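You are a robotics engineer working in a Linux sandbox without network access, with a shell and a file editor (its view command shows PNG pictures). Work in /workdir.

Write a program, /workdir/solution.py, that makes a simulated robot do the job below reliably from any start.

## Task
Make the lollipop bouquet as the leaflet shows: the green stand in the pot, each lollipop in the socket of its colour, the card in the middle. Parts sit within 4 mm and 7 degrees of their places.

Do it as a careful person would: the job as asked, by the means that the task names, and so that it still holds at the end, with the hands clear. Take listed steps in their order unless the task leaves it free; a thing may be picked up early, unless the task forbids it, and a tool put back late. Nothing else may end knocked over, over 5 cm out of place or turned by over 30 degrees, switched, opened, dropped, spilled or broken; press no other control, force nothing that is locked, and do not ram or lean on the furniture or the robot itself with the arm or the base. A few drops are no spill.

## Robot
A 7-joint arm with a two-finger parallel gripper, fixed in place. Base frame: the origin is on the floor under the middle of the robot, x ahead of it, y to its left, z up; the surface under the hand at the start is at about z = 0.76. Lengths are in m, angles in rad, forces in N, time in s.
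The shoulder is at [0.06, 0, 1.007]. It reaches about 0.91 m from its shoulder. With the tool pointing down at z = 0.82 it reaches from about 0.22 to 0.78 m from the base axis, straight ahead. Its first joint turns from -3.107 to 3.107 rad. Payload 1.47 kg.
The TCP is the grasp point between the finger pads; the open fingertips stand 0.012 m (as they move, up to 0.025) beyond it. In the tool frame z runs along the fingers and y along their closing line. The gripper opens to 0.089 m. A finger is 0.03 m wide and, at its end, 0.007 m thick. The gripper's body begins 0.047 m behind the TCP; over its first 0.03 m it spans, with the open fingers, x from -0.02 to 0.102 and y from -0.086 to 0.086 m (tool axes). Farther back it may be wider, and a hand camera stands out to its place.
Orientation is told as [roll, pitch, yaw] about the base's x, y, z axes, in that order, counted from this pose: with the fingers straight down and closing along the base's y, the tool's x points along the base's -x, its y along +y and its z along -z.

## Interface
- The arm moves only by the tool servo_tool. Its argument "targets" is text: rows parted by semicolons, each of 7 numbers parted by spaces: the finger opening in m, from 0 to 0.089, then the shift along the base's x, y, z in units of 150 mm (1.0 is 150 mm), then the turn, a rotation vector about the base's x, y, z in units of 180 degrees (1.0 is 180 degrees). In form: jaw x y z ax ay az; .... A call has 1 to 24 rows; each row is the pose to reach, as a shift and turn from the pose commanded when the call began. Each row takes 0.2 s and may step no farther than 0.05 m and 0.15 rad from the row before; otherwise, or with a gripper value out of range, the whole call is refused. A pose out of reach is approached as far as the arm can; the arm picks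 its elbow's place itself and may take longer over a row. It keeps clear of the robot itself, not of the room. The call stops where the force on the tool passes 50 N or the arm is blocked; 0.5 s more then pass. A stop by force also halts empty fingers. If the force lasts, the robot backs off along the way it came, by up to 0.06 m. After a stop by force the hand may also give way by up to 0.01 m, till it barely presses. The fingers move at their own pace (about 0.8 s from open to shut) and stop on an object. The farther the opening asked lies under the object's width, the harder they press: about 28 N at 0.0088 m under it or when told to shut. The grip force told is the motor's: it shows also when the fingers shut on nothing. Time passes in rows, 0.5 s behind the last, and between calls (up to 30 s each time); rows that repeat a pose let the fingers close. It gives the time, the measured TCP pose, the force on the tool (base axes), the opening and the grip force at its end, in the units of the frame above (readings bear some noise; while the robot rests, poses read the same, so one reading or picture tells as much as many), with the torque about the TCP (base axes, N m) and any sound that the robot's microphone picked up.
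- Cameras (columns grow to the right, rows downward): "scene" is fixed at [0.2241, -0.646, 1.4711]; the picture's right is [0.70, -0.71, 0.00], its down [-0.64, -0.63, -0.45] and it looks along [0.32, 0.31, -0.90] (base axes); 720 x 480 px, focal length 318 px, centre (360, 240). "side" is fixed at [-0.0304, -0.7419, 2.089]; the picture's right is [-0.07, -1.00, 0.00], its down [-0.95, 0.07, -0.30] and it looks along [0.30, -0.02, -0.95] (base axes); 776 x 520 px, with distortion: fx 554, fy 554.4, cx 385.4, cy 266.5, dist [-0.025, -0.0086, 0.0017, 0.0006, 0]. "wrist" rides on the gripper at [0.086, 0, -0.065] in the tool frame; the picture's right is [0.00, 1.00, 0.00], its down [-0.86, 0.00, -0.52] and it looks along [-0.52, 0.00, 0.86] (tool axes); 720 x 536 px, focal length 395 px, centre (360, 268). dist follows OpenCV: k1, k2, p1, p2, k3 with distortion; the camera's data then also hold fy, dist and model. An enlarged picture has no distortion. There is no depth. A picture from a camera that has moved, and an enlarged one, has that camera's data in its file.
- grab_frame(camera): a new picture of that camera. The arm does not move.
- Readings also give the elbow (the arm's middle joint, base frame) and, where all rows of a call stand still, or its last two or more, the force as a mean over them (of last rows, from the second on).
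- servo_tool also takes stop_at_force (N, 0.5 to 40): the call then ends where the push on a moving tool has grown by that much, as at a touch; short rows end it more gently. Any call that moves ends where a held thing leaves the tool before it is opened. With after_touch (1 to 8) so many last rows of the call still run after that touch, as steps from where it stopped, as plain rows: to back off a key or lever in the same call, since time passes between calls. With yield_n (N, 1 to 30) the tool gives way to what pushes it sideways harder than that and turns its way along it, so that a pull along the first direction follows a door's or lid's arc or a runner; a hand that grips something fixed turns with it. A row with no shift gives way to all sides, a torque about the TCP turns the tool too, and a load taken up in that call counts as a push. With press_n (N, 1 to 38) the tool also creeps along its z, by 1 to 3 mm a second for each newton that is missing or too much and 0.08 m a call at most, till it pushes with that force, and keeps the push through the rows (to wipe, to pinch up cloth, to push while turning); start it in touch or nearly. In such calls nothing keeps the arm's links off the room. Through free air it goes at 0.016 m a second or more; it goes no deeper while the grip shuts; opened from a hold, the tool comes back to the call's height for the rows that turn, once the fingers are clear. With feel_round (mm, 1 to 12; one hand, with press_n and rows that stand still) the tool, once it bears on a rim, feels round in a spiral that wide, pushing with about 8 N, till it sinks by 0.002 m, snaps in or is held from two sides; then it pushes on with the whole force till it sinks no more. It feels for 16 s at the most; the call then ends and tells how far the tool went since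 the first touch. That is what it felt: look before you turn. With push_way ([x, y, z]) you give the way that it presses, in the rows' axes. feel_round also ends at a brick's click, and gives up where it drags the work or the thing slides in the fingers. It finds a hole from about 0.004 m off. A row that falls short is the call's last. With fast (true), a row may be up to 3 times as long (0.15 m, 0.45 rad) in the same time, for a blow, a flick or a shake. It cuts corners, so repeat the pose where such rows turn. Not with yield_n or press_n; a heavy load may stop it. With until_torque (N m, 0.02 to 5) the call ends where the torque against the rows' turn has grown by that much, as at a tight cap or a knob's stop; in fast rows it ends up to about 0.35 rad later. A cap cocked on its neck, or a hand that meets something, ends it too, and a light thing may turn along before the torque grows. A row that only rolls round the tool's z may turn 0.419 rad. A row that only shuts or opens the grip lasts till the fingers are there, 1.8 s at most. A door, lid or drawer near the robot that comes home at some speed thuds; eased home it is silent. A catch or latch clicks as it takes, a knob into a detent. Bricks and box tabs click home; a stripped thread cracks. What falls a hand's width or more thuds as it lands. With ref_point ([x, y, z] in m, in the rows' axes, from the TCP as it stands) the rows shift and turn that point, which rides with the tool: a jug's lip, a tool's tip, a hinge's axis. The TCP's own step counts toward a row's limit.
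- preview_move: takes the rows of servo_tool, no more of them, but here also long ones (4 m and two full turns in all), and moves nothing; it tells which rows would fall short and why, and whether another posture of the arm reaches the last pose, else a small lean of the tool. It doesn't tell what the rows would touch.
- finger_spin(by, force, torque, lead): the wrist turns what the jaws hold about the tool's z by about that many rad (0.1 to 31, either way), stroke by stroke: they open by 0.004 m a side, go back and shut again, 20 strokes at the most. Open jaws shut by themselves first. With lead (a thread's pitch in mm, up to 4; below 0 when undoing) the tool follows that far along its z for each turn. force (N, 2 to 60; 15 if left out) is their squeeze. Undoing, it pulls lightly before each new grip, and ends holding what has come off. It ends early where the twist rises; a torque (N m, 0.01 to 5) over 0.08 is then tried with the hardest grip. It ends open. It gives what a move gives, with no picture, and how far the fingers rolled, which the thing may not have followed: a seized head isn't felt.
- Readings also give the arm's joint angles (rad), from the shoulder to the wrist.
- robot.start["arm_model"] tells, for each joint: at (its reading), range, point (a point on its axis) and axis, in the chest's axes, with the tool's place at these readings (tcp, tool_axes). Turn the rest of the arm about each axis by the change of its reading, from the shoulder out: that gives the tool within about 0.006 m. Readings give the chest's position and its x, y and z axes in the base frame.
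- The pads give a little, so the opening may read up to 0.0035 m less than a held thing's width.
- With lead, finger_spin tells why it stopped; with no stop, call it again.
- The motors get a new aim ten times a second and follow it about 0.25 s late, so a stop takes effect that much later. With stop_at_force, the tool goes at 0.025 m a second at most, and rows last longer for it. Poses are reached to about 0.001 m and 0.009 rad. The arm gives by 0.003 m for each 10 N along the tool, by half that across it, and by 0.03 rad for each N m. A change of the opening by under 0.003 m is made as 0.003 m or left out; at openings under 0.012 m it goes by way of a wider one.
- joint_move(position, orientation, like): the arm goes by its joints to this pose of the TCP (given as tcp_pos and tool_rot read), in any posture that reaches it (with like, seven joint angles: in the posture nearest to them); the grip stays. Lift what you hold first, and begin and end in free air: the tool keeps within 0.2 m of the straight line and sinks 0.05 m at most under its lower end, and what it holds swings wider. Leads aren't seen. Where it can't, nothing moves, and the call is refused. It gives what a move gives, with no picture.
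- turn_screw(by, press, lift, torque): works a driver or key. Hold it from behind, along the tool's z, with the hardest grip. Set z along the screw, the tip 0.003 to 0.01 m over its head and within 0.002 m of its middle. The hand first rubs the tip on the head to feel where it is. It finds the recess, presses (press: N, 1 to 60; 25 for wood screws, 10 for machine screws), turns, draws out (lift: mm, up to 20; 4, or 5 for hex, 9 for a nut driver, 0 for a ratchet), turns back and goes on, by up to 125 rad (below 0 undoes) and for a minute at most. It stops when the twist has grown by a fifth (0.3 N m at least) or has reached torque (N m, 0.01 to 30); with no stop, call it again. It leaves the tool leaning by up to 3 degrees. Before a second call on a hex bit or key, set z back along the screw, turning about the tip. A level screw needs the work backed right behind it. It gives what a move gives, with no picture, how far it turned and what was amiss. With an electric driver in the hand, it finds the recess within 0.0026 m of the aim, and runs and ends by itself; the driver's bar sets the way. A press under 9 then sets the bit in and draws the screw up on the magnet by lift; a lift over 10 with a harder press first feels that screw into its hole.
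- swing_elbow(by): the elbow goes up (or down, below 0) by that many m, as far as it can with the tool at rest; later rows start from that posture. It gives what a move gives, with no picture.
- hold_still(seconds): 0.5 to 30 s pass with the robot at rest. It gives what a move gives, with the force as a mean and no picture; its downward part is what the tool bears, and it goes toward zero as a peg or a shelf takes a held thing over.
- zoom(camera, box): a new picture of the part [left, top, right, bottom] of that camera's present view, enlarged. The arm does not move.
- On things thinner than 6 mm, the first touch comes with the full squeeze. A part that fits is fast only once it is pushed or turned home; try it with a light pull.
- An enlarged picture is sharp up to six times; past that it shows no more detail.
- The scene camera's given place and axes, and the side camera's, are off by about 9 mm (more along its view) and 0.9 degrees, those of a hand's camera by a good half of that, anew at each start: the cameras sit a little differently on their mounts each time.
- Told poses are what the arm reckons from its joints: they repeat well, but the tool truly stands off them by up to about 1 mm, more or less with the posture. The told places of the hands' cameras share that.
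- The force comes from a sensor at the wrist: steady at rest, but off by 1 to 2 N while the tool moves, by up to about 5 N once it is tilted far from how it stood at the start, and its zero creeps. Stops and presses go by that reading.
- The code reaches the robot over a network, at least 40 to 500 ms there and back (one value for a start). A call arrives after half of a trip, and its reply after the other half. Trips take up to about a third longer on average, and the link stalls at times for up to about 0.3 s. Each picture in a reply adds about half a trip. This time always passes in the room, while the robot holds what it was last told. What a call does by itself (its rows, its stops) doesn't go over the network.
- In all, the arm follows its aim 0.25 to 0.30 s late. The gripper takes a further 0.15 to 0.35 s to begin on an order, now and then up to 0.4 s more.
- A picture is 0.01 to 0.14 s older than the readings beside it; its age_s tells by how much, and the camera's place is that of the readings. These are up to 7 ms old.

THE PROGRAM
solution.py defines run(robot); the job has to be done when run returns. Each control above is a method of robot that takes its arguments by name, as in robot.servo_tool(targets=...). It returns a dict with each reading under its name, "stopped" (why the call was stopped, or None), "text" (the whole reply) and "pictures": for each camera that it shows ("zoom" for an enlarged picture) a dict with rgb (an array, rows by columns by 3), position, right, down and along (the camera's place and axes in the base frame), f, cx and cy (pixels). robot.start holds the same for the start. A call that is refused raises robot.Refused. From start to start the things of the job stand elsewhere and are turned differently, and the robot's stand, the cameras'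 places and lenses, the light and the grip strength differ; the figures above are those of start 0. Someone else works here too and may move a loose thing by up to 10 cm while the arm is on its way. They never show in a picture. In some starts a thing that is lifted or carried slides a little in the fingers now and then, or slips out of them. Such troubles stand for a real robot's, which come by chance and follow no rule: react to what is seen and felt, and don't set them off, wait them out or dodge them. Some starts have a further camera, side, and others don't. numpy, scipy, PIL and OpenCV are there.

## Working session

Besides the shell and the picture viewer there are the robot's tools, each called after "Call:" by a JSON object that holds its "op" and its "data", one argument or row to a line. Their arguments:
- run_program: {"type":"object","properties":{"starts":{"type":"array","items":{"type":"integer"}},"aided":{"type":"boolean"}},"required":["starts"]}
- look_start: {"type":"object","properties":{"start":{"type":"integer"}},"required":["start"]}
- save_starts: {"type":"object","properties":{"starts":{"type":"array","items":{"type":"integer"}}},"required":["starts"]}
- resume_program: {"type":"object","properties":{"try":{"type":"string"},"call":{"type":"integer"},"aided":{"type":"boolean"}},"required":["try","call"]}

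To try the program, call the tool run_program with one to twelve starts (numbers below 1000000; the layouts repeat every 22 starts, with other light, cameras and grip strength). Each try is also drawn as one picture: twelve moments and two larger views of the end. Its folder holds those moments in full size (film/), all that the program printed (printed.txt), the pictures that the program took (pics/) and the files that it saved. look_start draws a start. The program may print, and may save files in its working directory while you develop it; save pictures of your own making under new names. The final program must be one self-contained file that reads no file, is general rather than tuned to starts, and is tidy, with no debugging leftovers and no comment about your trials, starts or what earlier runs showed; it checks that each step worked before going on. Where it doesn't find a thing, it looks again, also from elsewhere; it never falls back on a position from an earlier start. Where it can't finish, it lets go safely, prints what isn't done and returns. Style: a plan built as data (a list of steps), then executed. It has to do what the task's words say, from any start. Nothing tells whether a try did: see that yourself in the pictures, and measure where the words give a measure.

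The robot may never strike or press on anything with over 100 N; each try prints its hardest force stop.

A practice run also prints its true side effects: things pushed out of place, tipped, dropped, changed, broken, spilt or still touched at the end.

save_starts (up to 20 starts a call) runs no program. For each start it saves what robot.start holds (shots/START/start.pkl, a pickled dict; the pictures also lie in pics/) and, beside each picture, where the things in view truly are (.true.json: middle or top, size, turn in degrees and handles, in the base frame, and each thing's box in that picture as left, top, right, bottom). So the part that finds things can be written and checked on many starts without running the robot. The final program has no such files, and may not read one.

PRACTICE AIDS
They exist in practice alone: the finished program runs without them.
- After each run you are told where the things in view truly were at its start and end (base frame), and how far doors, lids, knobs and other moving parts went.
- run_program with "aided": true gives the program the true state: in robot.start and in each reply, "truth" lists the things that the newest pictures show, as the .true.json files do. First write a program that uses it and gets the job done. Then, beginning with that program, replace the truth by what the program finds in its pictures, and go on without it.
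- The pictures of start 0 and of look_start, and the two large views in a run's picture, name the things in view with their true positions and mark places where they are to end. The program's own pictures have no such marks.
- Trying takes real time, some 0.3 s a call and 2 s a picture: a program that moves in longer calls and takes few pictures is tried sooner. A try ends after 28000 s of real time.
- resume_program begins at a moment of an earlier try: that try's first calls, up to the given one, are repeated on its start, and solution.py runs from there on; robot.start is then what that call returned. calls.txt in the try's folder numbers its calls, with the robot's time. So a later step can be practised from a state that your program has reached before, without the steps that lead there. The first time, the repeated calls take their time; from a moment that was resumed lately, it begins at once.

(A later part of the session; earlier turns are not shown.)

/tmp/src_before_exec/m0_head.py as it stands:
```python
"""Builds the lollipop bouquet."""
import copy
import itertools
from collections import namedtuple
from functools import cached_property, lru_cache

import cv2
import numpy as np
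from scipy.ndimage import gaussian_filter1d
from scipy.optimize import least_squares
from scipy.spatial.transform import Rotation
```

View /workdir/pics/a.png

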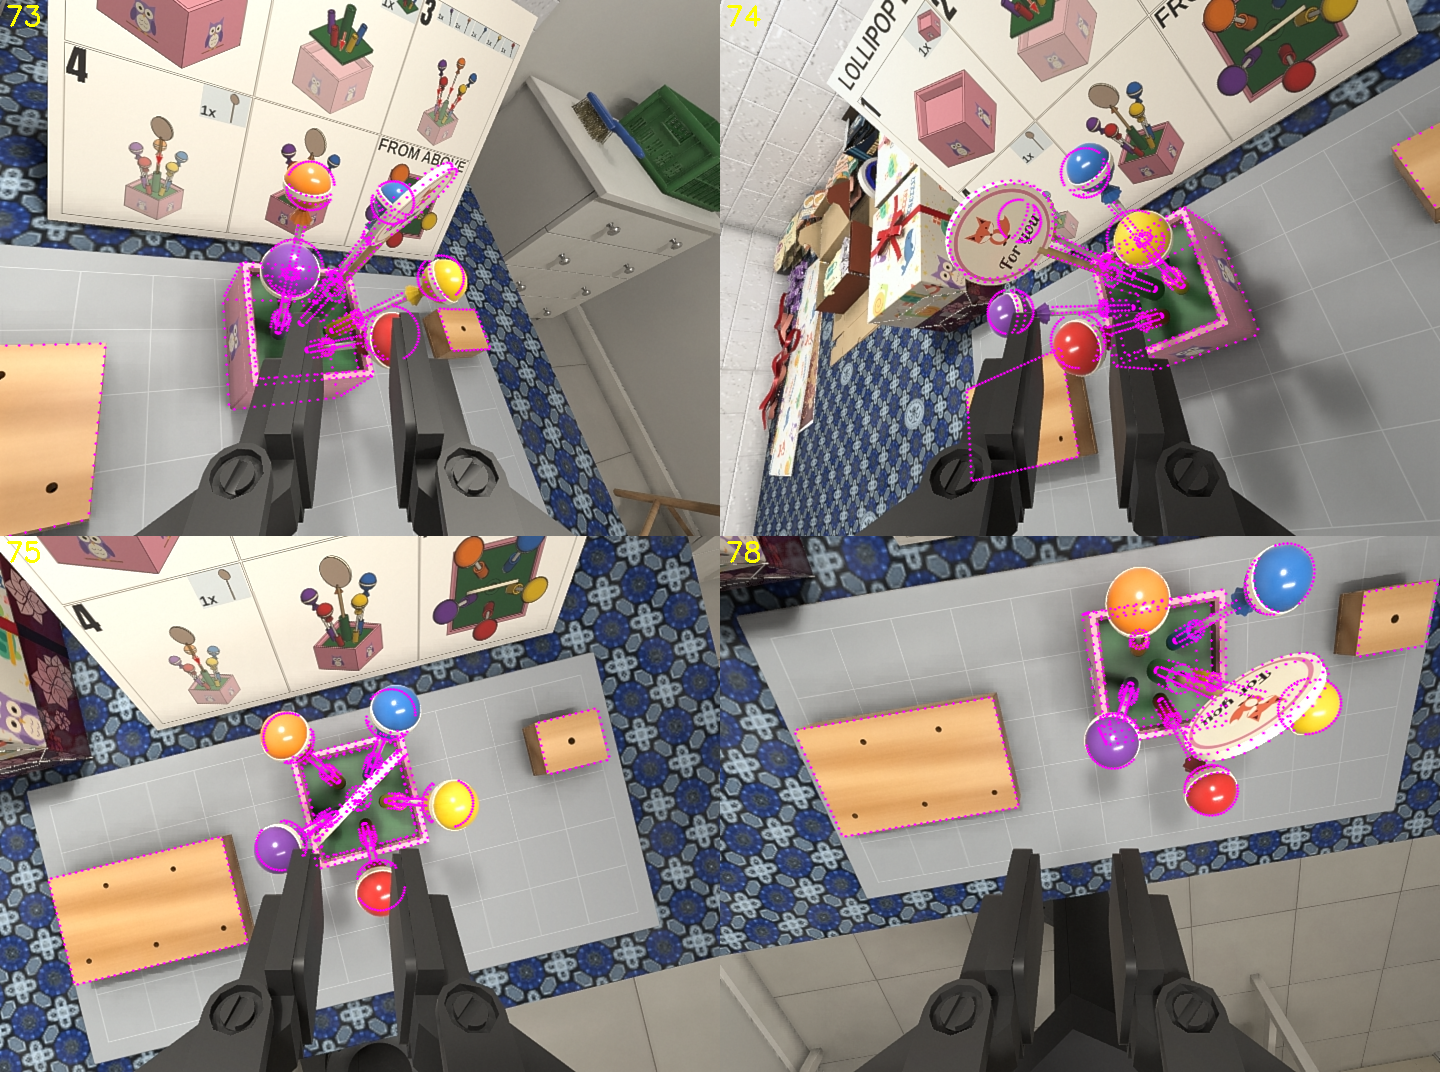

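```bash
cd /workdir && wc -l src/*.py && cat src/m0_head.py src/m1_geom.py src/m2_parts.py src/m3_kin.py
```

```text
   11 src/m0_head.py
  184 src/m1_geom.py
   79 src/m2_parts.py
   97 src/m3_kin.py
  116 src/m4_view.py
  167 src/m5_fit.py
   86 src/m5b_models.py
  183 src/m6_find.py
  131 src/m7_arm.py
  230 src/m8_plan.py
  156 src/m9_bench.py
  325 src/m9b_work.py
 1765 total
"""Builds the lollipop bouquet."""
import copy
import itertools
from collections import defaultdict, namedtuple
from functools import cached_property, lru_cache

import cv2
import numpy as np
from scipy.ndimage import gaussian_filter1d
from scipy.optimize import least_squares
from scipy.spatial.transform import Rotation


# ---------------------------------------------------------------- geometry

X, Y, Z = np.eye(3)


def norm(v):
    return np.linalg.norm(v, axis=-1)


def unit(v):
    v = np.asarray(v, float)
    return v / np.maximum(norm(v), 1e-12)[..., None]


def spin(vector):
    return Rotation.from_rotvec(vector).as_matrix()


def turn_between(start, end):
    """The rotation vector that takes one rotation matrix to another."""
    return Rotation.from_matrix(end @ np.swapaxes(start, -1, -2)).as_rotvec()


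def angle(a, b):
    return np.arccos(np.clip(unit(a) @ unit(b), -1, 1))


def heading(azimuth, elevation=0.0):
    azimuth, elevation = np.broadcast_arrays(azimuth, elevation)
    flat = np.cos(elevation)
    return np.stack([flat * np.cos(azimuth), flat * np.sin(azimuth), np.sin(elevation)], -1)


def frame(place=(0, 0, 0), axes=np.eye(3)):
    """A pose, or many poses, as 4 x 4 matrices."""
    pose = np.zeros(np.shape(axes)[:-2] + (4, 4))
    pose[..., :3, :3], pose[..., :3, 3], pose[..., 3, 3] = axes, place, 1
    return pose


def upright(place, yaw):
    return frame(place, spin(yaw * Z))


def yaw_of(pose):
    return np.arctan2(pose[1, 0], pose[0, 0])


def along(place, z, x=(0.31, 0.83, 0.46)):
    """A frame with the given z axis and its x axis as near to x as can be."""
    z = unit(z)
    y = unit(np.cross(z, x))
    return frame(place, np.array([np.cross(y, z), y, z]).T)


def shifted(pose, shift):
    pose = np.array(pose)
    pose[..., :3, 3] += shift
    return pose


def between(start, end, step, turn):
    """Poses from start to end on the straight way, at most a step and a turn apart."""
    shift, vector = end[:3, 3] - start[:3, 3], turn_between(start[:3, :3], end[:3, :3])
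    shares = span(0, 1, 1 / max(norm(shift) / step, norm(vector) / turn, 1))
    return np.array([frame(start[:3, 3] + share * shift, spin(share * vector) @ start[:3, :3]) for share in shares])


def inverse(pose):
    return np.linalg.inv(pose)


def put(pose, points):
    """Points from the frame (or from each of many frames) into its parent frame."""
    points = np.asarray(points, float)
    if pose.ndim == 2:
        return points @ pose[:3, :3].T + pose[:3, 3]
    return points @ np.swapaxes(pose[..., :3, :3], -1, -2) + pose[..., None, :3, 3]


def local(pose, points):
    return (points - pose[:3, 3]) @ pose[:3, :3]


def grid(*axes):
    return np.stack(np.meshgrid(*axes, indexing="ij"), -1).reshape(-1, len(axes))


def span(low, high, step):
    return np.linspace(low, high, int(np.ceil((high - low) / step - 1e-9)) + 1)


class Solid:
    """A box, a cylinder (about its z) or a ball, given by its pose and half sizes."""

    def __init__(self, kind, pose, half):
        self.kind, self.pose, self.half = kind, pose, np.array(half, float)

    def at(self, pose):
        return Solid(self.kind, pose @ self.pose, self.half)

    def gap(self, points):
        """Signed distance of the points."""
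        p = local(self.pose, points)
        if self.kind == "ball":
            return norm(p) - self.half[0]
        if self.kind == "cylinder":
            over = [np.hypot(p[..., 0], p[..., 1]) - self.half[0], np.abs(p[..., 2]) - self.half[2]]
        else:
            over = [np.abs(p[..., k]) - self.half[k] for k in range(3)]
        outside = np.sqrt(sum(np.maximum(d, 0) ** 2 for d in over))
        return outside + np.minimum(np.maximum.reduce(over), 0)

    def line_gap(self, starts, ends):
        """The least signed distance along each segment."""
        low, high = np.zeros(len(starts)), np.ones(len(starts))
        for _ in range(12):
            middle = (low + high) / 2
            gaps = self.gap(starts + (middle + [[-1e-4], [1e-4]])[..., None] * (ends - starts))
            rising = gaps[1] > gaps[0]
            low, high = np.where(rising, low, middle), np.where(rising, middle, high)
        return gaps.min(0)

    def beads(self, step):
        """Rows of (x, y, z, radius): small balls that trace the solid's surface."""
        hx, hy, hz = self.half
        if self.kind == "ball":
            points, radius = np.zeros((1, 3)), hx
        elif self.kind == "cylinder" and hz > hx:
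            points, radius = np.outer(span(hx - hz, hz - hx, step), Z), hx
        elif self.kind == "cylinder":
            rings = grid(span(0, 2 * np.pi, step / hx), [hx - hz, hx / 2, 0])
            points, radius = heading(rings[:, 0]) * rings[:, 1:], hz
        else:
            points, radius = grid(*(span(-h, h, step) for h in self.half)), 0.0
            points = points[(np.abs(points) > self.half - 1e-9).any(1)]
        return np.c_[put(self.pose, points), np.full(len(points), radius)]


def box(xs, ys, zs):
    ends = np.sort(np.array([xs, ys, zs], float))
    return Solid("box", frame(ends.mean(1)), (ends[:, 1] - ends[:, 0]) / 2)


def cylinder(a, b, radius):
    a, b = np.asarray(a, float), np.asarray(b, float)
    return Solid("cylinder", along((a + b) / 2, b - a), [radius, radius, norm(b - a) / 2])


def ball(centre, radius):
    return Solid("ball", frame(centre), [radius] * 3)


def beads_of(solids, step=0.005):
    return np.vstack([solid.beads(step) for solid in solids])


def clearance(poses, beads, solids, enough=0.05):
    """For each pose, how far the beads that ride on it stay from the solids (enough at most)."""
    poses = np.asarray(poses).reshape(-1, 4, 4)
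    least = np.full(len(poses), enough)
    middle = beads[:, :3].mean(0)
    reach = (norm(beads[:, :3] - middle) + beads[:, 3]).max()
    middles, points = put(poses, middle[None])[:, 0], put(poses, beads[:, :3])
    for solid in solids:
        near = solid.gap(middles) - reach < least
        if near.any():
            least[near] = np.minimum(least[near], (solid.gap(points[near]) - beads[:, 3]).min(1))
    return least


def hidden(eye, points, solids, margin):
    """Which points have their line of sight pass within the margin of a solid."""
    starts = points + 0.002 * unit(eye - points)
    middle = points.mean(0)
    spread = norm(points - middle).max()
    result = np.zeros(len(points), bool)
    sight = np.linspace(middle, eye, 24)
    for solid in solids:
        if solid.gap(sight).min() < spread + norm(sight[1] - sight[0]):
            result |= solid.line_gap(starts, eye) < margin
    return result


# ---------------------------------------------------------------- the hand

CAMERA_AT = np.array([0.086, 0.0, -0.065])
CAMERA_LOOKS = unit([-0.516, 0.0, 0.856])
WIDE_OPEN = 0.0885
NO_LOAD = np.zeros((0, 4))


def fingertip(opening):
    """How far the fingertips stand beyond the TCP; the fingers swing on 55 mm links."""
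    return np.sqrt(0.055 ** 2 - (opening / 2 - 0.009) ** 2) - 0.030


def finger_solids(opening):
    y, z = opening / 2, fingertip(opening)
    solids = []
    for side in (1, -1):
        solids += [box((-0.0158, 0.0158), (side * y, side * (y + 0.007)), (z - 0.040, z)),
                   box((-0.009, 0.009), (side * y, side * (y + 0.0135)), (z - 0.040, z - 0.006)),
                   box((-0.016, 0.016), (side * y, side * (y + 0.019)), (z - 0.055, z - 0.038)),
                   box((-0.012, 0.012), (side * y, side * (y + 0.035)), (z - 0.066, z - 0.050)),
                   box((-0.010, 0.010), (side * y, side * (0.061 + 0.64 * y)), (-0.090, z - 0.060))]
    return solids


@lru_cache(None)
def hand_beads(opening):
    """Beads on the fingertips, on the rest of the fingers and on the rest of the hand, in the tool frame."""
    body = [box((-0.021, 0.021), (-0.050, 0.050), (-0.075, -0.047)),
            box((-0.038, 0.038), (-0.050, 0.050), (-0.150, -0.075)),
            box((-0.053, -0.030), (-0.022, 0.022), (-0.112, -0.066)),
            box((0.066, 0.112), (-0.016, 0.016), (-0.095, -0.047)),
            cylinder((0.03, 0, -0.125), (0.09, 0, -0.08), 0.010),
            cylinder((0, -0.055, -0.165), (0, 0.055, -0.165), 0.012)]
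    fingers = finger_solids(opening)
    blades = beads_of(fingers[0:2] + fingers[5:7], 0.0055)
    tip = blades[:, 2] > fingertip(opening) - 0.0061
    return blades[tip], blades[~tip], beads_of(fingers[2:5] + fingers[7:] + body, 0.013)


# ---------------------------------------------------------------- the workplace

# The board's frame lies in the middle of its top, with y away from the robot. The table's frame lies near it.
BOARD_TOP = 0.769
BOARD = box((-0.300, 0.300), (-0.145, 0.145), (-0.030, 0))
TABLE = box((-1.200, 0.430), (-0.195, 0.900), (-0.060, -0.009))
GIFTS = box((-0.387, -0.214), (0.163, 0.520), (-0.009, 0.130))
CLUTTER = box((-1.200, 0.430), (0.300, 0.900), (-0.009, 0.130))
LEAFLET_LEAN = frame((0, 0, -0.009), spin(-0.525 * X))
LEAFLET = [box((-0.215, 0.215), (-0.003, 0.100), (0, 0.310)).at(LEAFLET_LEAN)]
HOLDER = box((-0.085, 0.085), (-0.052, 0.052), (0, 0.030))
CARD_HOLDER = box((-0.030, 0.030), (-0.025, 0.025), (0, 0.030))
CARD_HOLE = along(0.030 * Z, -Z, X)


# ---------------------------------------------------------------- the parts, each in its own frame

POT_RIM, POT_FLOOR = 0.066, 0.050
POT = [box((-0.049, 0.049), (-0.049, 0.049), (0, POT_FLOOR))] + [
    box((0.043, 0.049), (-0.049, 0.049), (POT_FLOOR, POT_RIM)).at(upright((0, 0, 0), k * np.pi / 2)) for k in range(4)]

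# A socket's frame lies in its mouth, with z into the hole.
COLOURS = ("red", "yellow", "blue", "orange", "purple")
SOCKETS = {colour: along(0.0328 * heading(azimuth) + 0.0388 * Z, -heading(azimuth, np.radians(74)), heading(azimuth))
           for colour, azimuth in zip(COLOURS, np.radians(np.arange(-90, 270, 72)))}
POST = along(0.064 * Z, -Z, X)
SOCKET_DEPTH, POST_DEPTH = 0.032, 0.0585
PLATE = box((-0.0425, 0.0425), (-0.0425, 0.0425), (0, 0.006))
STAND = [PLATE, cylinder((0, 0, 0), 0.058 * Z, 0.009).at(POST),
         *(cylinder((0, 0, 0), 0.034 * Z, 0.0062).at(socket) for socket in SOCKETS.values())]

# Lollipop and card have their frame in the middle of head and disc, with z along the stick.
HEAD, STICK = 0.015, 0.112
LOLLIPOP = [ball((0, 0, 0), HEAD), cylinder(0.029 * Z, STICK * Z, 0.00225),
            cylinder(0.014 * Z, 0.024 * Z, 0.0038), cylinder(0.023 * Z, 0.029 * Z, 0.006)]
DISC, CARD_STICK = 0.030, 0.155
CARD = [cylinder(-0.002 * Y, 0.002 * Y, DISC), cylinder(0.028 * Z, CARD_STICK * Z, 0.0029)]


# ---------------------------------------------------------------- the arm

class Kinematics:
    """Forward and inverse kinematics for many postures at once, from the robot's own arm model."""

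    def __init__(self, start):
        model = start["arm_model"]
        chest = frame(start["chest position"], np.array(start["chest axes"]).T)
        self.zero = np.array(model["at"])
        self.points = put(chest, model["point"])
        self.axes = unit(np.array(model["axis"]) @ chest[:3, :3].T)
        self.tool = chest @ along(model["tcp"], model["tool_axes"][2], model["tool_axes"][0])
        self.cross = np.array([np.cross(axis, np.eye(3)).T for axis in self.axes])
        self.shoulder = self.points[0]
        low, high = np.array(model["range"]).T
        self.low, self.high = low + 0.12, high - 0.12
        self.low[[1, 3, 5]], self.high[[1, 3, 5]] = (-0.8, 0.6, -1.2), (1.6, 2.68, 2.6)
        elbow, wrist, flange = self.points[[3, 4, 6]]
        bend = wrist + self.axes[4] * ((elbow - wrist) @ self.axes[4])
        knee = flange + self.axes[6] * ((wrist - flange) @ self.axes[6])
        self.limbs = [(3, np.c_[np.linspace(bend, wrist, 9)[:-1], np.full(8, 0.065)]),
                      (4, np.c_[wrist + np.outer([-0.04, 0, 0.04], self.axes[5]), np.full(3, 0.055)]),
                      (5, np.c_[np.linspace(knee, flange, 5), np.full(5, 0.048)])]

    def links(self, joints):
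        """How each link has moved from the model's posture: (n, 7, 4, 4)."""
        change = (np.reshape(joints, (-1, 7)) - self.zero)[..., None, None]
        axes = np.eye(3) + np.sin(change) * self.cross + (1 - np.cos(change)) * (self.cross @ self.cross)
        moves = np.zeros(axes.shape[:2] + (4, 4))
        moves[..., :3, :3], moves[..., 3, 3] = axes, 1
        moves[..., :3, 3] = self.points - (axes @ self.points[..., None])[..., 0]
        for k in range(1, 7):
            moves[:, k] = moves[:, k - 1] @ moves[:, k]
        return moves

    def forward(self, joints):
        return self.links(joints)[:, 6] @ self.tool

    def rates(self, moves):
        """The tool's shift and (scaled) turn for each joint: (n, 7, 6)."""
        tools = (moves[:, 6] @ self.tool)[:, None, :3, 3]
        axes = (moves[..., :3, :3] @ self.axes[..., None])[..., 0]
        points = (moves[..., :3, :3] @ self.points[..., None])[..., 0] + moves[..., :3, 3]
        return np.concatenate([np.cross(axes, tools - points), 0.25 * axes], -1)

    def solve(self, poses, joints, swivel=None):
        """Joint angles from the given ones on that reach the poses, and their merit (below zero: none).

        With a swivel, the spare freedom is used to bring the third joint near it and the fifth near zero."""
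        poses = np.asarray(poses).reshape(-1, 4, 4)
        joints = np.array(np.broadcast_to(joints, (len(poses), 7)))
        settle = 0 if swivel is None else 18
        for count in range(settle + 13):
            moves = self.links(joints)
            tools, rates = moves[:, 6] @ self.tool, self.rates(moves)
            miss = np.c_[poses[:, :3, 3] - tools[:, :3, 3],
                         0.25 * turn_between(tools[:, :3, :3], poses[:, :3, :3])]
            normal = np.swapaxes(rates, 1, 2) @ rates + 2e-5 * np.eye(6)
            if count == settle + 12 or (count >= settle and np.abs(miss).max() < 2e-5):
                break
            wish = np.zeros_like(joints)
            if count < settle:
                wish[:, 2], wish[:, 4] = 0.9 * (swivel - joints[:, 2]), -0.5 * joints[:, 4]
            rest = miss - (wish[:, None] @ rates)[:, 0]
            step = wish + (rates @ np.linalg.solve(normal, rest[..., None]))[..., 0]
            joints += step / np.maximum(1, np.abs(step).max(1, keepdims=True) / 0.5)
            joints[:, 3] = np.clip(joints[:, 3], 0.5, 3.1)
        if swivel is not None:
            joints[:, 6] = (joints[:, 6] + np.pi) % (2 * np.pi) - np.pi
        room = np.minimum(joints - self.low, self.high - joints).min(-1)
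        ease = 12 * (np.sqrt(np.linalg.eigvalsh(normal)[:, 0]) - 0.012)
        apart = 5 * (norm(poses[:, :2, 3] - self.shoulder[:2]) - 0.25)
        return joints, np.where(norm(miss) < 3e-4, np.min([room, ease, apart], 0), -1.0)

    def postures(self, poses):
        """An elbow-up posture for each pose, and its merit (below zero where there is none)."""
        poses = np.asarray(poses).reshape(-1, 4, 4)
        best, merit = np.zeros((len(poses), 7)), np.full(len(poses), -1.0)
        wrists = put(poses, [[0, 0, -0.25]])[:, 0] - self.shoulder
        for swivel in (0.0, 0.8, -0.8):
            todo = np.flatnonzero((merit < 0.2) & (norm(wrists) < 0.73))
            if not len(todo):
                break
            seeds = np.tile([0, 0.3, swivel, 1.5, 0, 1.2, 0], (len(todo), 1))
            seeds[:, 0] = np.arctan2(wrists[todo, 1], wrists[todo, 0]) - 0.7 * swivel
            seeds[:, 6] = -turn_between(self.forward(seeds)[:, :3, :3], poses[todo, :3, :3])[:, 2]
            joints, value = self.solve(poses[todo], seeds, swivel)
            value *= 0.7 if swivel else 1
            better = value > merit[todo]
            best[todo[better]], merit[todo[better]] = joints[better], value[better]
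        return best, merit

    def clearance(self, joints, solids):
        moves = self.links(joints)
        return np.min([clearance(moves[:, link], beads, solids) for link, beads in self.limbs], 0)
```

```bash
cd /workdir && cat src/m4_view.py src/m5_fit.py src/m5b_models.py
```

```text
# ---------------------------------------------------------------- pictures

NOMINAL_MOUNT = along(CAMERA_AT, CAMERA_LOOKS, Y)

# Hue and its leeway in degrees, least and most saturation, once the board is balanced to plain grey.
TINTS = {"red": (1, 10, 0.45, 2), "orange": (26, 9, 0.57, 2), "yellow": (48, 10, 0.48, 2),
         "green": (132, 26, 0.20, 2), "blue": (214.5, 6, 0.47, 2), "purple": (270, 17, 0.33, 2),
         "pink": (329, 21, 0.13, 0.56), "wood": (31, 9, 0.25, 0.60)}


class View:
    """A picture and the camera that took it."""

    def __init__(self, picture, offset=0.0, opening=None):
        axes = np.array([picture[name] for name in ("right", "down", "along")]).T
        self.told = frame(np.array(picture["position"]) - offset, Rotation.from_matrix(axes).as_matrix())
        self.pose = self.told
        self.tool = self.told @ inverse(NOMINAL_MOUNT)
        self.rgb = picture["rgb"]
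        self.gain = np.ones(3, np.float32)
        self.focal = picture["f"]
        self.centre = np.array([picture["cx"], picture["cy"]]) - 0.5
        self.size = np.array(self.rgb.shape[1::-1])
        self.opening, self.load = opening, NO_LOAD
        self.tints = {}

    def in_hand(self):
        """The same view, told in the tool's frame."""
        view = copy.copy(self)
        view.pose, view.tool = inverse(self.tool) @ self.pose, np.eye(4)
        return view

    @property
    def eye(self):
        return self.pose[:3, 3]

    @cached_property
    def smooth(self):
        return cv2.GaussianBlur(self.rgb.astype(np.float32), (0, 0), 0.8)

    @cached_property
    def whiteness(self):
        return (self.smooth * self.gain).min(-1)

    def tint(self, name):
        """How well each pixel has this tint, from 0 to 1."""
        if name not in self.tints:
            hue, saturation, value = cv2.split(cv2.cvtColor(self.smooth * self.gain / 255, cv2.COLOR_RGB2HSV))
            middle, leeway, least, most = TINTS[name]
            off = np.abs((hue - middle + 180) % 360 - 180)
            self.tints[name] = np.float32(ramp(off, leeway + 1.5, leeway - 1.5) * ramp(value, 0.08, 0.14) * ramp(
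                np.minimum(saturation - least, most - saturation), -0.04, 0.04))
        return self.tints[name]

    @cached_property
    def unblocked(self):
        """1 where neither the fingers nor their load stand in the picture, else 0."""
        mask = np.ones(self.rgb.shape[:2], np.uint8)
        for solid in finger_solids(self.opening) if self.opening is not None else ():
            corners = put(self.tool @ solid.pose, grid(*[(-1, 1)] * 3) * solid.half)
            pixels = np.clip(self.project(corners), -3000, 3000)
            cv2.fillConvexPoly(mask, cv2.convexHull(pixels.round().astype(np.int32)), 0)
        centres = put(self.tool, self.load[:, :3])
        for pixel, radius in zip(self.project(centres), (self.load[:, 3] + 0.007) * self.scale(centres)):
            if radius < 500:
                cv2.circle(mask, pixel.round().astype(int).tolist(), int(radius), 0, -1)
        return cv2.erode(mask, np.ones((7, 7))).astype(np.float32)

    def pixels(self, seen):
        """Where points of the camera's own frame lie in the picture."""
        return seen[..., :2] / np.maximum(seen[..., 2:], 1e-3) * self.focal + self.centre

    def project(self, points):
        return self.pixels(local(self.pose, points))

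    def scale(self, points):
        """Pixels for each metre at these points."""
        return self.focal / np.maximum(local(self.pose, points)[..., 2], 1e-3)

    def rays(self, pixels):
        flat = (np.asarray(pixels) - self.centre) / self.focal
        return unit(np.concatenate([flat, np.ones_like(flat[..., :1])], -1) @ self.pose[:3, :3].T)

    def contains(self, pixels):
        return ((pixels > 3) & (pixels < self.size - 4)).all(-1)

    def shows(self, pixels):
        return self.contains(pixels) & (sample(self.unblocked, pixels) > 0.5)


def sample(image, pixels):
    """The image's values at these pixels, interpolated."""
    flat = np.asarray(pixels, np.float32).reshape(-1, 2)
    count = len(flat)
    flat = np.pad(flat, ((0, 256 - count % 256), (0, 0))).reshape(-1, 256, 2)
    values = cv2.remap(image, np.clip(flat, -9, 9000), None, cv2.INTER_LINEAR, borderMode=cv2.BORDER_REPLICATE)
    return values.reshape(-1, *image.shape[2:])[:count].reshape(np.shape(pixels)[:-1] + image.shape[2:])


def ramp(value, low, high):
    return np.clip((value - low) / (high - low), 0, 1)


def mean_over(views, points, value):
    """The mean of value(view) at each point over the views that show it, and how many views do."""
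    total = count = 0
    for view in views:
        shown = view.shows(view.project(points))
        total, count = total + value(view) * shown, count + shown
    return total / np.maximum(count, 1), count


def tint_at(views, tint, points):
    return mean_over(views, points, lambda view: sample(view.tint(tint), view.project(points)))


# ---------------------------------------------------------------- fitting models to the edges in pictures
# A model's edges are rows of marks: a point on an edge, then the edge's direction there.

def line(a, b, count):
    a, b = np.asarray(a, float), np.asarray(b, float)
    return np.c_[np.linspace(a, b, 2 * count + 1)[1::2], np.tile(unit(b - a), (count, 1))]


def oblong(half_x, half_y, z, step):
    corners = np.array([[1, 1, 1], [-1, 1, 1], [-1, -1, 1], [1, -1, 1], [1, 1, 1]]) * [half_x, half_y, z]
    return np.vstack([line(a, b, int(norm(b - a) / step)) for a, b in zip(corners, corners[1:])])


def circle(centre, axis, radius, count):
    spokes = heading(np.arange(count) * 2 * np.pi / count) @ along(centre, axis)[:3, :3].T
    return np.c_[centre + radius * spokes, np.cross(unit(axis), spokes)]


def ball_outline(centre, radius, eye, count):
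    sine = min(radius / norm(eye - centre), 0.9)
    return circle(centre + unit(eye - centre) * radius * sine, eye - centre, radius * np.sqrt(1 - sine ** 2), count)


def rod_outline(a, b, radius, eye, count):
    axes = along(a, b - a, eye - a + 1e-6)
    sine = min(radius / max(local(axes, eye)[0], 1e-6), 0.9)
    offsets = radius * np.array([[sine, side * np.sqrt(1 - sine ** 2), 0] for side in (1, -1)]) @ axes[:3, :3].T
    return np.vstack([line(a + offset, b + offset, count) for offset in offsets])


def twist(values):
    return frame(values[:3], spin(values[3:6]))


def edge_peaks(view, pixels, normals, reach, most):
    """Offsets and strengths (0 to 1) of the clearest edges that cross each pixel's normal."""
    offsets = np.arange(-reach - 2, reach + 2.1, 0.5)
    across = pixels[:, None] + offsets[:, None] * normals[:, None]
    beside = (normals[:, ::-1] * [1.5, -1.5])[:, None]
    profile = sum(sample(view.smooth, across + side * beside) for side in (-1, 0, 1)) / 3
    slope = norm(gaussian_filter1d(profile, 1.4, axis=1, order=1))
    contrast = (slope / (norm(profile) + 60))[:, 1:-1]
    before, here, after = slope[:, :-2], slope[:, 1:-1], slope[:, 2:]
    strength = np.where((here > before) & (here >= after), contrast ** 2 / (contrast ** 2 + 0.012 ** 2), 0)
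    exact = offsets[1:-1] + 0.25 * np.clip((before - after) / np.minimum(before - 2 * here + after, -1e-6), -1, 1)
    rank = np.argsort(-np.where(strength > 0, contrast, 0) * np.exp(-(exact / reach) ** 2), axis=1)[:, :most]
    return np.take_along_axis(exact, rank, 1), np.take_along_axis(strength, rank, 1)


class Edges:
    """The edges near a model's marks, and how the marks move toward them as the model does (taken as linear).

    Steps are changes of the model's values, counted in their spreads."""

    def __init__(self, slopes, peaks, strengths):
        self.slopes, self.peaks, self.strengths = (np.float32(np.vstack(part)) for part in (slopes, peaks, strengths))
        self.prior = np.eye(self.slopes.shape[1])

    def agreement(self, steps, width):
        misses = (np.float32(steps) @ self.slopes.T)[..., None] - self.peaks
        return self.strengths * np.exp(-0.5 * np.minimum((misses / width) ** 2, 60))

    def ranked(self, steps, width):
        merit = 60 * self.agreement(steps, width).max(-1).mean(-1) - 0.5 * (steps ** 2).sum(-1)
        return steps[np.argsort(-merit)]

    def stiffness(self, weights):
        return (weights.sum(-1)[..., None] * self.slopes).swapaxes(-1, -2) @ self.slopes + self.prior

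    def settle(self, steps, widths):
        for width in widths:
            weights = self.agreement(steps, width)
            weights /= weights.sum(-1, keepdims=True) + 0.3
            pull = (weights * self.peaks).sum(-1) @ self.slopes
            steps = np.linalg.solve(self.stiffness(weights), pull[..., None])[..., 0]
        return self.ranked(steps, widths[-1] + 0.2)

    def search(self, steps):
        """Tries steps through a few edges each, drawn at first at random, then mostly from the best steps so far."""
        chance = np.random.default_rng(0)
        anywhere = np.float64(self.strengths.ravel()) ** 2 + 1e-9
        for keep in (0, 0.6, 0.6, 0.6, 0.6):
            odds = np.float64(self.agreement(steps, 1.5).reshape(len(steps), -1)) + 1e-9
            odds = keep * odds / odds.sum(1, keepdims=True) + (1 - keep) * anywhere / anywhere.sum()
            picks = np.vstack([chance.choice(len(row), (400 // len(odds), len(self.prior)), p=row) for row in odds])
            rows = self.slopes[picks // self.peaks.shape[1]]
            pull = (self.peaks.ravel()[picks, None] * rows).sum(1)
            tries = np.linalg.solve(rows.swapaxes(1, 2) @ rows + self.prior, pull[..., None])[..., 0]
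            steps = self.settle(np.vstack([steps, self.ranked(tries, 2.0)[:12]]), (2.5, 1.5, 1.0))
            apart = np.abs((steps[:, None] - steps) @ self.slopes.T).mean(-1) > 0.7
            steps = steps[(apart | ~np.tri(len(steps), k=-1, dtype=bool)).all(1)][:8]
        return steps


Sight = namedtuple("Sight", "view place marks")
Match = namedtuple("Match", "values doubt support")


def match(sights, spread, search=True):
    """Finds the values that lay marks onto edges, how doubtful each is, and each mark's support by an edge.

    sights(values) lists views, the marks that each shows, and place(values): their frame in the camera's.
    The values lie within about their spread of zero."""
    spread = np.asarray(spread, float)
    free = np.flatnonzero(spread)
    values, doubt = np.zeros((2, len(spread)))
    for wide in (search, False, False):
        steps, parts = values[free][None] / spread[free], []
        for view, place, marks in sights(values):
            if len(marks):
                pixels = view.pixels(put(place(values), marks[:, :3]))
                tangents = unit(view.pixels(put(place(values), marks[:, :3] + 1e-4 * marks[:, 3:])) - pixels)
                normals = tangents[:, ::-1] * [1, -1]
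                moved = [view.pixels(put(place(values + 1e-3 * step), marks[:, :3])) for step in np.diag(spread)[free]]
                slopes = 1e3 * ((moved - pixels) * normals).sum(-1).T
                reach = np.clip(2.5 * np.percentile(norm(slopes), 80), 5, 80) if wide else 5
                peaks, strengths = edge_peaks(view, pixels, normals, reach, 8 if wide else 3)
                parts.append((slopes, peaks + slopes @ steps.T, strengths))
        if not parts:
            return Match(values, spread, np.zeros(1))
        edges = Edges(*zip(*parts))
        steps = edges.settle(edges.search(steps) if wide else steps, (1.5, 1.0, 0.8, 0.7, 0.7))
        values[free] = steps[0] * spread[free]
    agreement = edges.agreement(steps[0], 1.0)
    doubt[free] = np.sqrt(np.diag(np.linalg.inv(edges.stiffness(agreement)))) * spread[free]
    return Match(values, doubt, agreement.max(-1))


def visible_marks(model, view, pose, others=(), held=False):
    """The marks of a model at this pose that the view shows."""
    eye = local(pose, view.eye)
    marks = model.edges(eye)
    pixels = view.project(put(pose, marks[:, :3]))
    marks = marks[view.contains(pixels) if held else view.shows(pixels)]
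    if len(marks) and model.exact:
        marks = marks[~hidden(eye, marks[:, :3], model.bulk, -0.0004)]
    if len(marks):
        fingers = [solid.at(view.tool) for solid in finger_solids(view.opening)] if held else []
        marks = marks[~hidden(view.eye, put(pose, marks[:, :3]), [*others, *fingers], 0.0005)]
    return marks


Fit = namedtuple("Fit", "pose doubt support marks")


def fit(model, views, pose, spread, others=(), about=None, held=False, search=True):
    """The model's pose that suits the views best; the spread is of shifts and turns of a frame, by default its own."""
    about = pose if about is None else about
    offset = inverse(about) @ pose

    def sights(values):
        return [Sight(view, lambda v, seen=inverse(view.pose) @ about: seen @ twist(v) @ offset,
                      visible_marks(model, view, about @ twist(values) @ offset, others, held)) for view in views]

    values, doubt, support = match(sights, spread, search)
    return Fit(about @ twist(values) @ offset, doubt, support.mean(), len(support))


def track(model, views, pose, spread, *others, **options):
    """Like fit, but it stays near the given pose unless one farther off suits the views clearly better."""
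    near, far = (fit(model, views, pose, share * np.array(spread), *others, **options) for share in (0.4, 1.3))
    log("    track", round(near.support, 2), round(far.support, 2), near.marks, far.marks, round(norm(near.pose[:3, 3] - far.pose[:3, 3]) * 1e3, 1))
    if far.support < near.support + 0.07 or far.marks < 0.6 * near.marks:
        return near
    return fit(model, views, far.pose, 0.4 * np.array(spread), *others, **options)


# ---------------------------------------------------------------- the edges of the things

# A thing's solids, its marks as seen from a place, spots that show it by their tints, and whether the solids are exact.
Model = namedtuple("Model", "bulk edges spots exact", defaults=[(), True])


def finger_edges(opening):
    y, z = opening / 2, fingertip(opening)
    marks = np.vstack([line((-0.015, y, z - 0.028), (-0.015, y, z - 0.006), 14),
                       line((-0.010, y, z - 0.0008), (0.010, y, z - 0.0008), 14),
                       line((0.0156, y + 0.0069, z - 0.011), (0.0156, y + 0.0069, z - 0.005), 6),
                       line((0.0148, y + 0.003, z - 0.0012), (0.0148, y + 0.006, z - 0.0012), 5)])
    return np.vstack([marks, marks * [1, -1, 1, 1, -1, 1]])


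def pot_edges(eye):
    corners = [line((x, y, 0.004), (x, y, POT_RIM), 10) for x, y in grid(*[(-0.049, 0.049)] * 2)
               if (eye[0] / x > 1) != (eye[1] / y > 1)]
    return np.vstack([oblong(0.049, 0.049, POT_RIM, 0.006), oblong(0.045, 0.045, POT_RIM, 0.008),
                      oblong(0.049, 0.049, 0, 0.008), *corners])


def stand_edges(eye):
    marks = [oblong(0.0425, 0.0425, 0.006, 0.006), circle(POST[:3, 3], Z, 0.009, 20), circle(POST[:3, 3], Z, 0.0048, 12),
             rod_outline(0.02 * Z, POST[:3, 3], 0.009, eye, 4)]
    for socket in SOCKETS.values():
        mouth, axis = socket[:3, 3], socket[:3, 2]
        marks += [circle(mouth, axis, 0.0062, 16), circle(mouth, axis, 0.0041, 10),
                  rod_outline(mouth, mouth + 0.028 * axis, 0.0062, eye, 4)]
    return np.vstack(marks)


def tip_edges(length, radius, eye):
    """The outline of a stick's rounded end."""
    marks = ball_outline((length - radius) * Z, radius, eye, 36)
    beyond = marks[:, 2] - marks[:, 2].mean()
    return marks[beyond > 0.6 * beyond.max()]


def lollipop_edges(eye):
    head = ball_outline(np.zeros(3), HEAD - 0.0001, eye, 56)
    band = np.vstack([circle(z * Z, Z, 0.0151, 28) for z in (-0.0026, 0.0027)])
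    return np.vstack([head[np.abs(head[:, 2]) > 0.003], band[unit(band[:, :3]) @ unit(eye) > 0.4],
                      rod_outline(0.031 * Z, (STICK - 0.003) * Z, 0.00225, eye, 20), tip_edges(STICK, 0.00225, eye)])


def card_edges(eye):
    face = 0.002 * np.sign(eye[1]) * Y
    rims = np.vstack([circle(face, Y, DISC, 40), circle(-face, Y, DISC, 40)])
    return np.vstack([rims[rims[:, 2] < DISC - 0.001], tip_edges(CARD_STICK, 0.0029, eye),
                      rod_outline(0.032 * Z, (CARD_STICK - 0.004) * Z, 0.0029, eye, 30)])


def table_edges(eye):
    return np.vstack([line((-0.5, -0.195, -0.009), (0.43, -0.195, -0.009), 50),
                      line((0.43, -0.195, -0.009), (0.43, 0.1, -0.009), 30),
                      line((-0.375, 0.165, 0.118), (-0.235, 0.165, 0.118), 20),
                      line((-0.226, 0.170, 0.118), (-0.226, 0.220, 0.118), 10)])


def leaflet_edges(eye):
    corners = put(LEAFLET_LEAN, [[-0.21, 0, 0.15], [-0.21, 0, 0.004], [0.21, 0, 0.004], [0.21, 0, 0.15]])
    return np.vstack([line(a, b, 30) for a, b in zip(corners, corners[1:])])


def holder_model(block):
    return Model([block], lambda eye: oblong(*block.half[:2], 0.030, 0.006),
                 [("wood", oblong(*0.8 * block.half[:2], 0.030, 0.01)[:, :3])])


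BARE_HEAD = Model([], lambda eye: ball_outline(np.zeros(3), HEAD, eye, 36))
MODELS = {
    "board": Model([BOARD], lambda eye: oblong(0.2995, 0.1445, -0.0005, 0.012)),
    "table": Model([TABLE], table_edges, exact=False),
    "gifts": Model([GIFTS, CLUTTER], table_edges, exact=False),
    "leaflet": Model(LEAFLET, leaflet_edges, exact=False),
    "holder": holder_model(HOLDER),
    "card holder": holder_model(CARD_HOLDER),
    "pot": Model(POT, pot_edges, [("pink", oblong(0.046, 0.046, POT_RIM - 0.002, 0.01)[:, :3])]),
    "stand": Model(STAND, stand_edges, [("green", oblong(0.037, 0.037, 0.006, 0.012)[:, :3])] + [
        (colour, put(SOCKETS[colour], np.outer([0.006, 0.011, 0.016], Z))) for colour in COLOURS]),
    "card": Model(CARD, card_edges),
    **{colour: Model(LOLLIPOP, lollipop_edges, [(colour, grid(*[(-0.006, 0, 0.006)] * 2, (-0.007, 0.007)))])
       for colour in COLOURS}}
```

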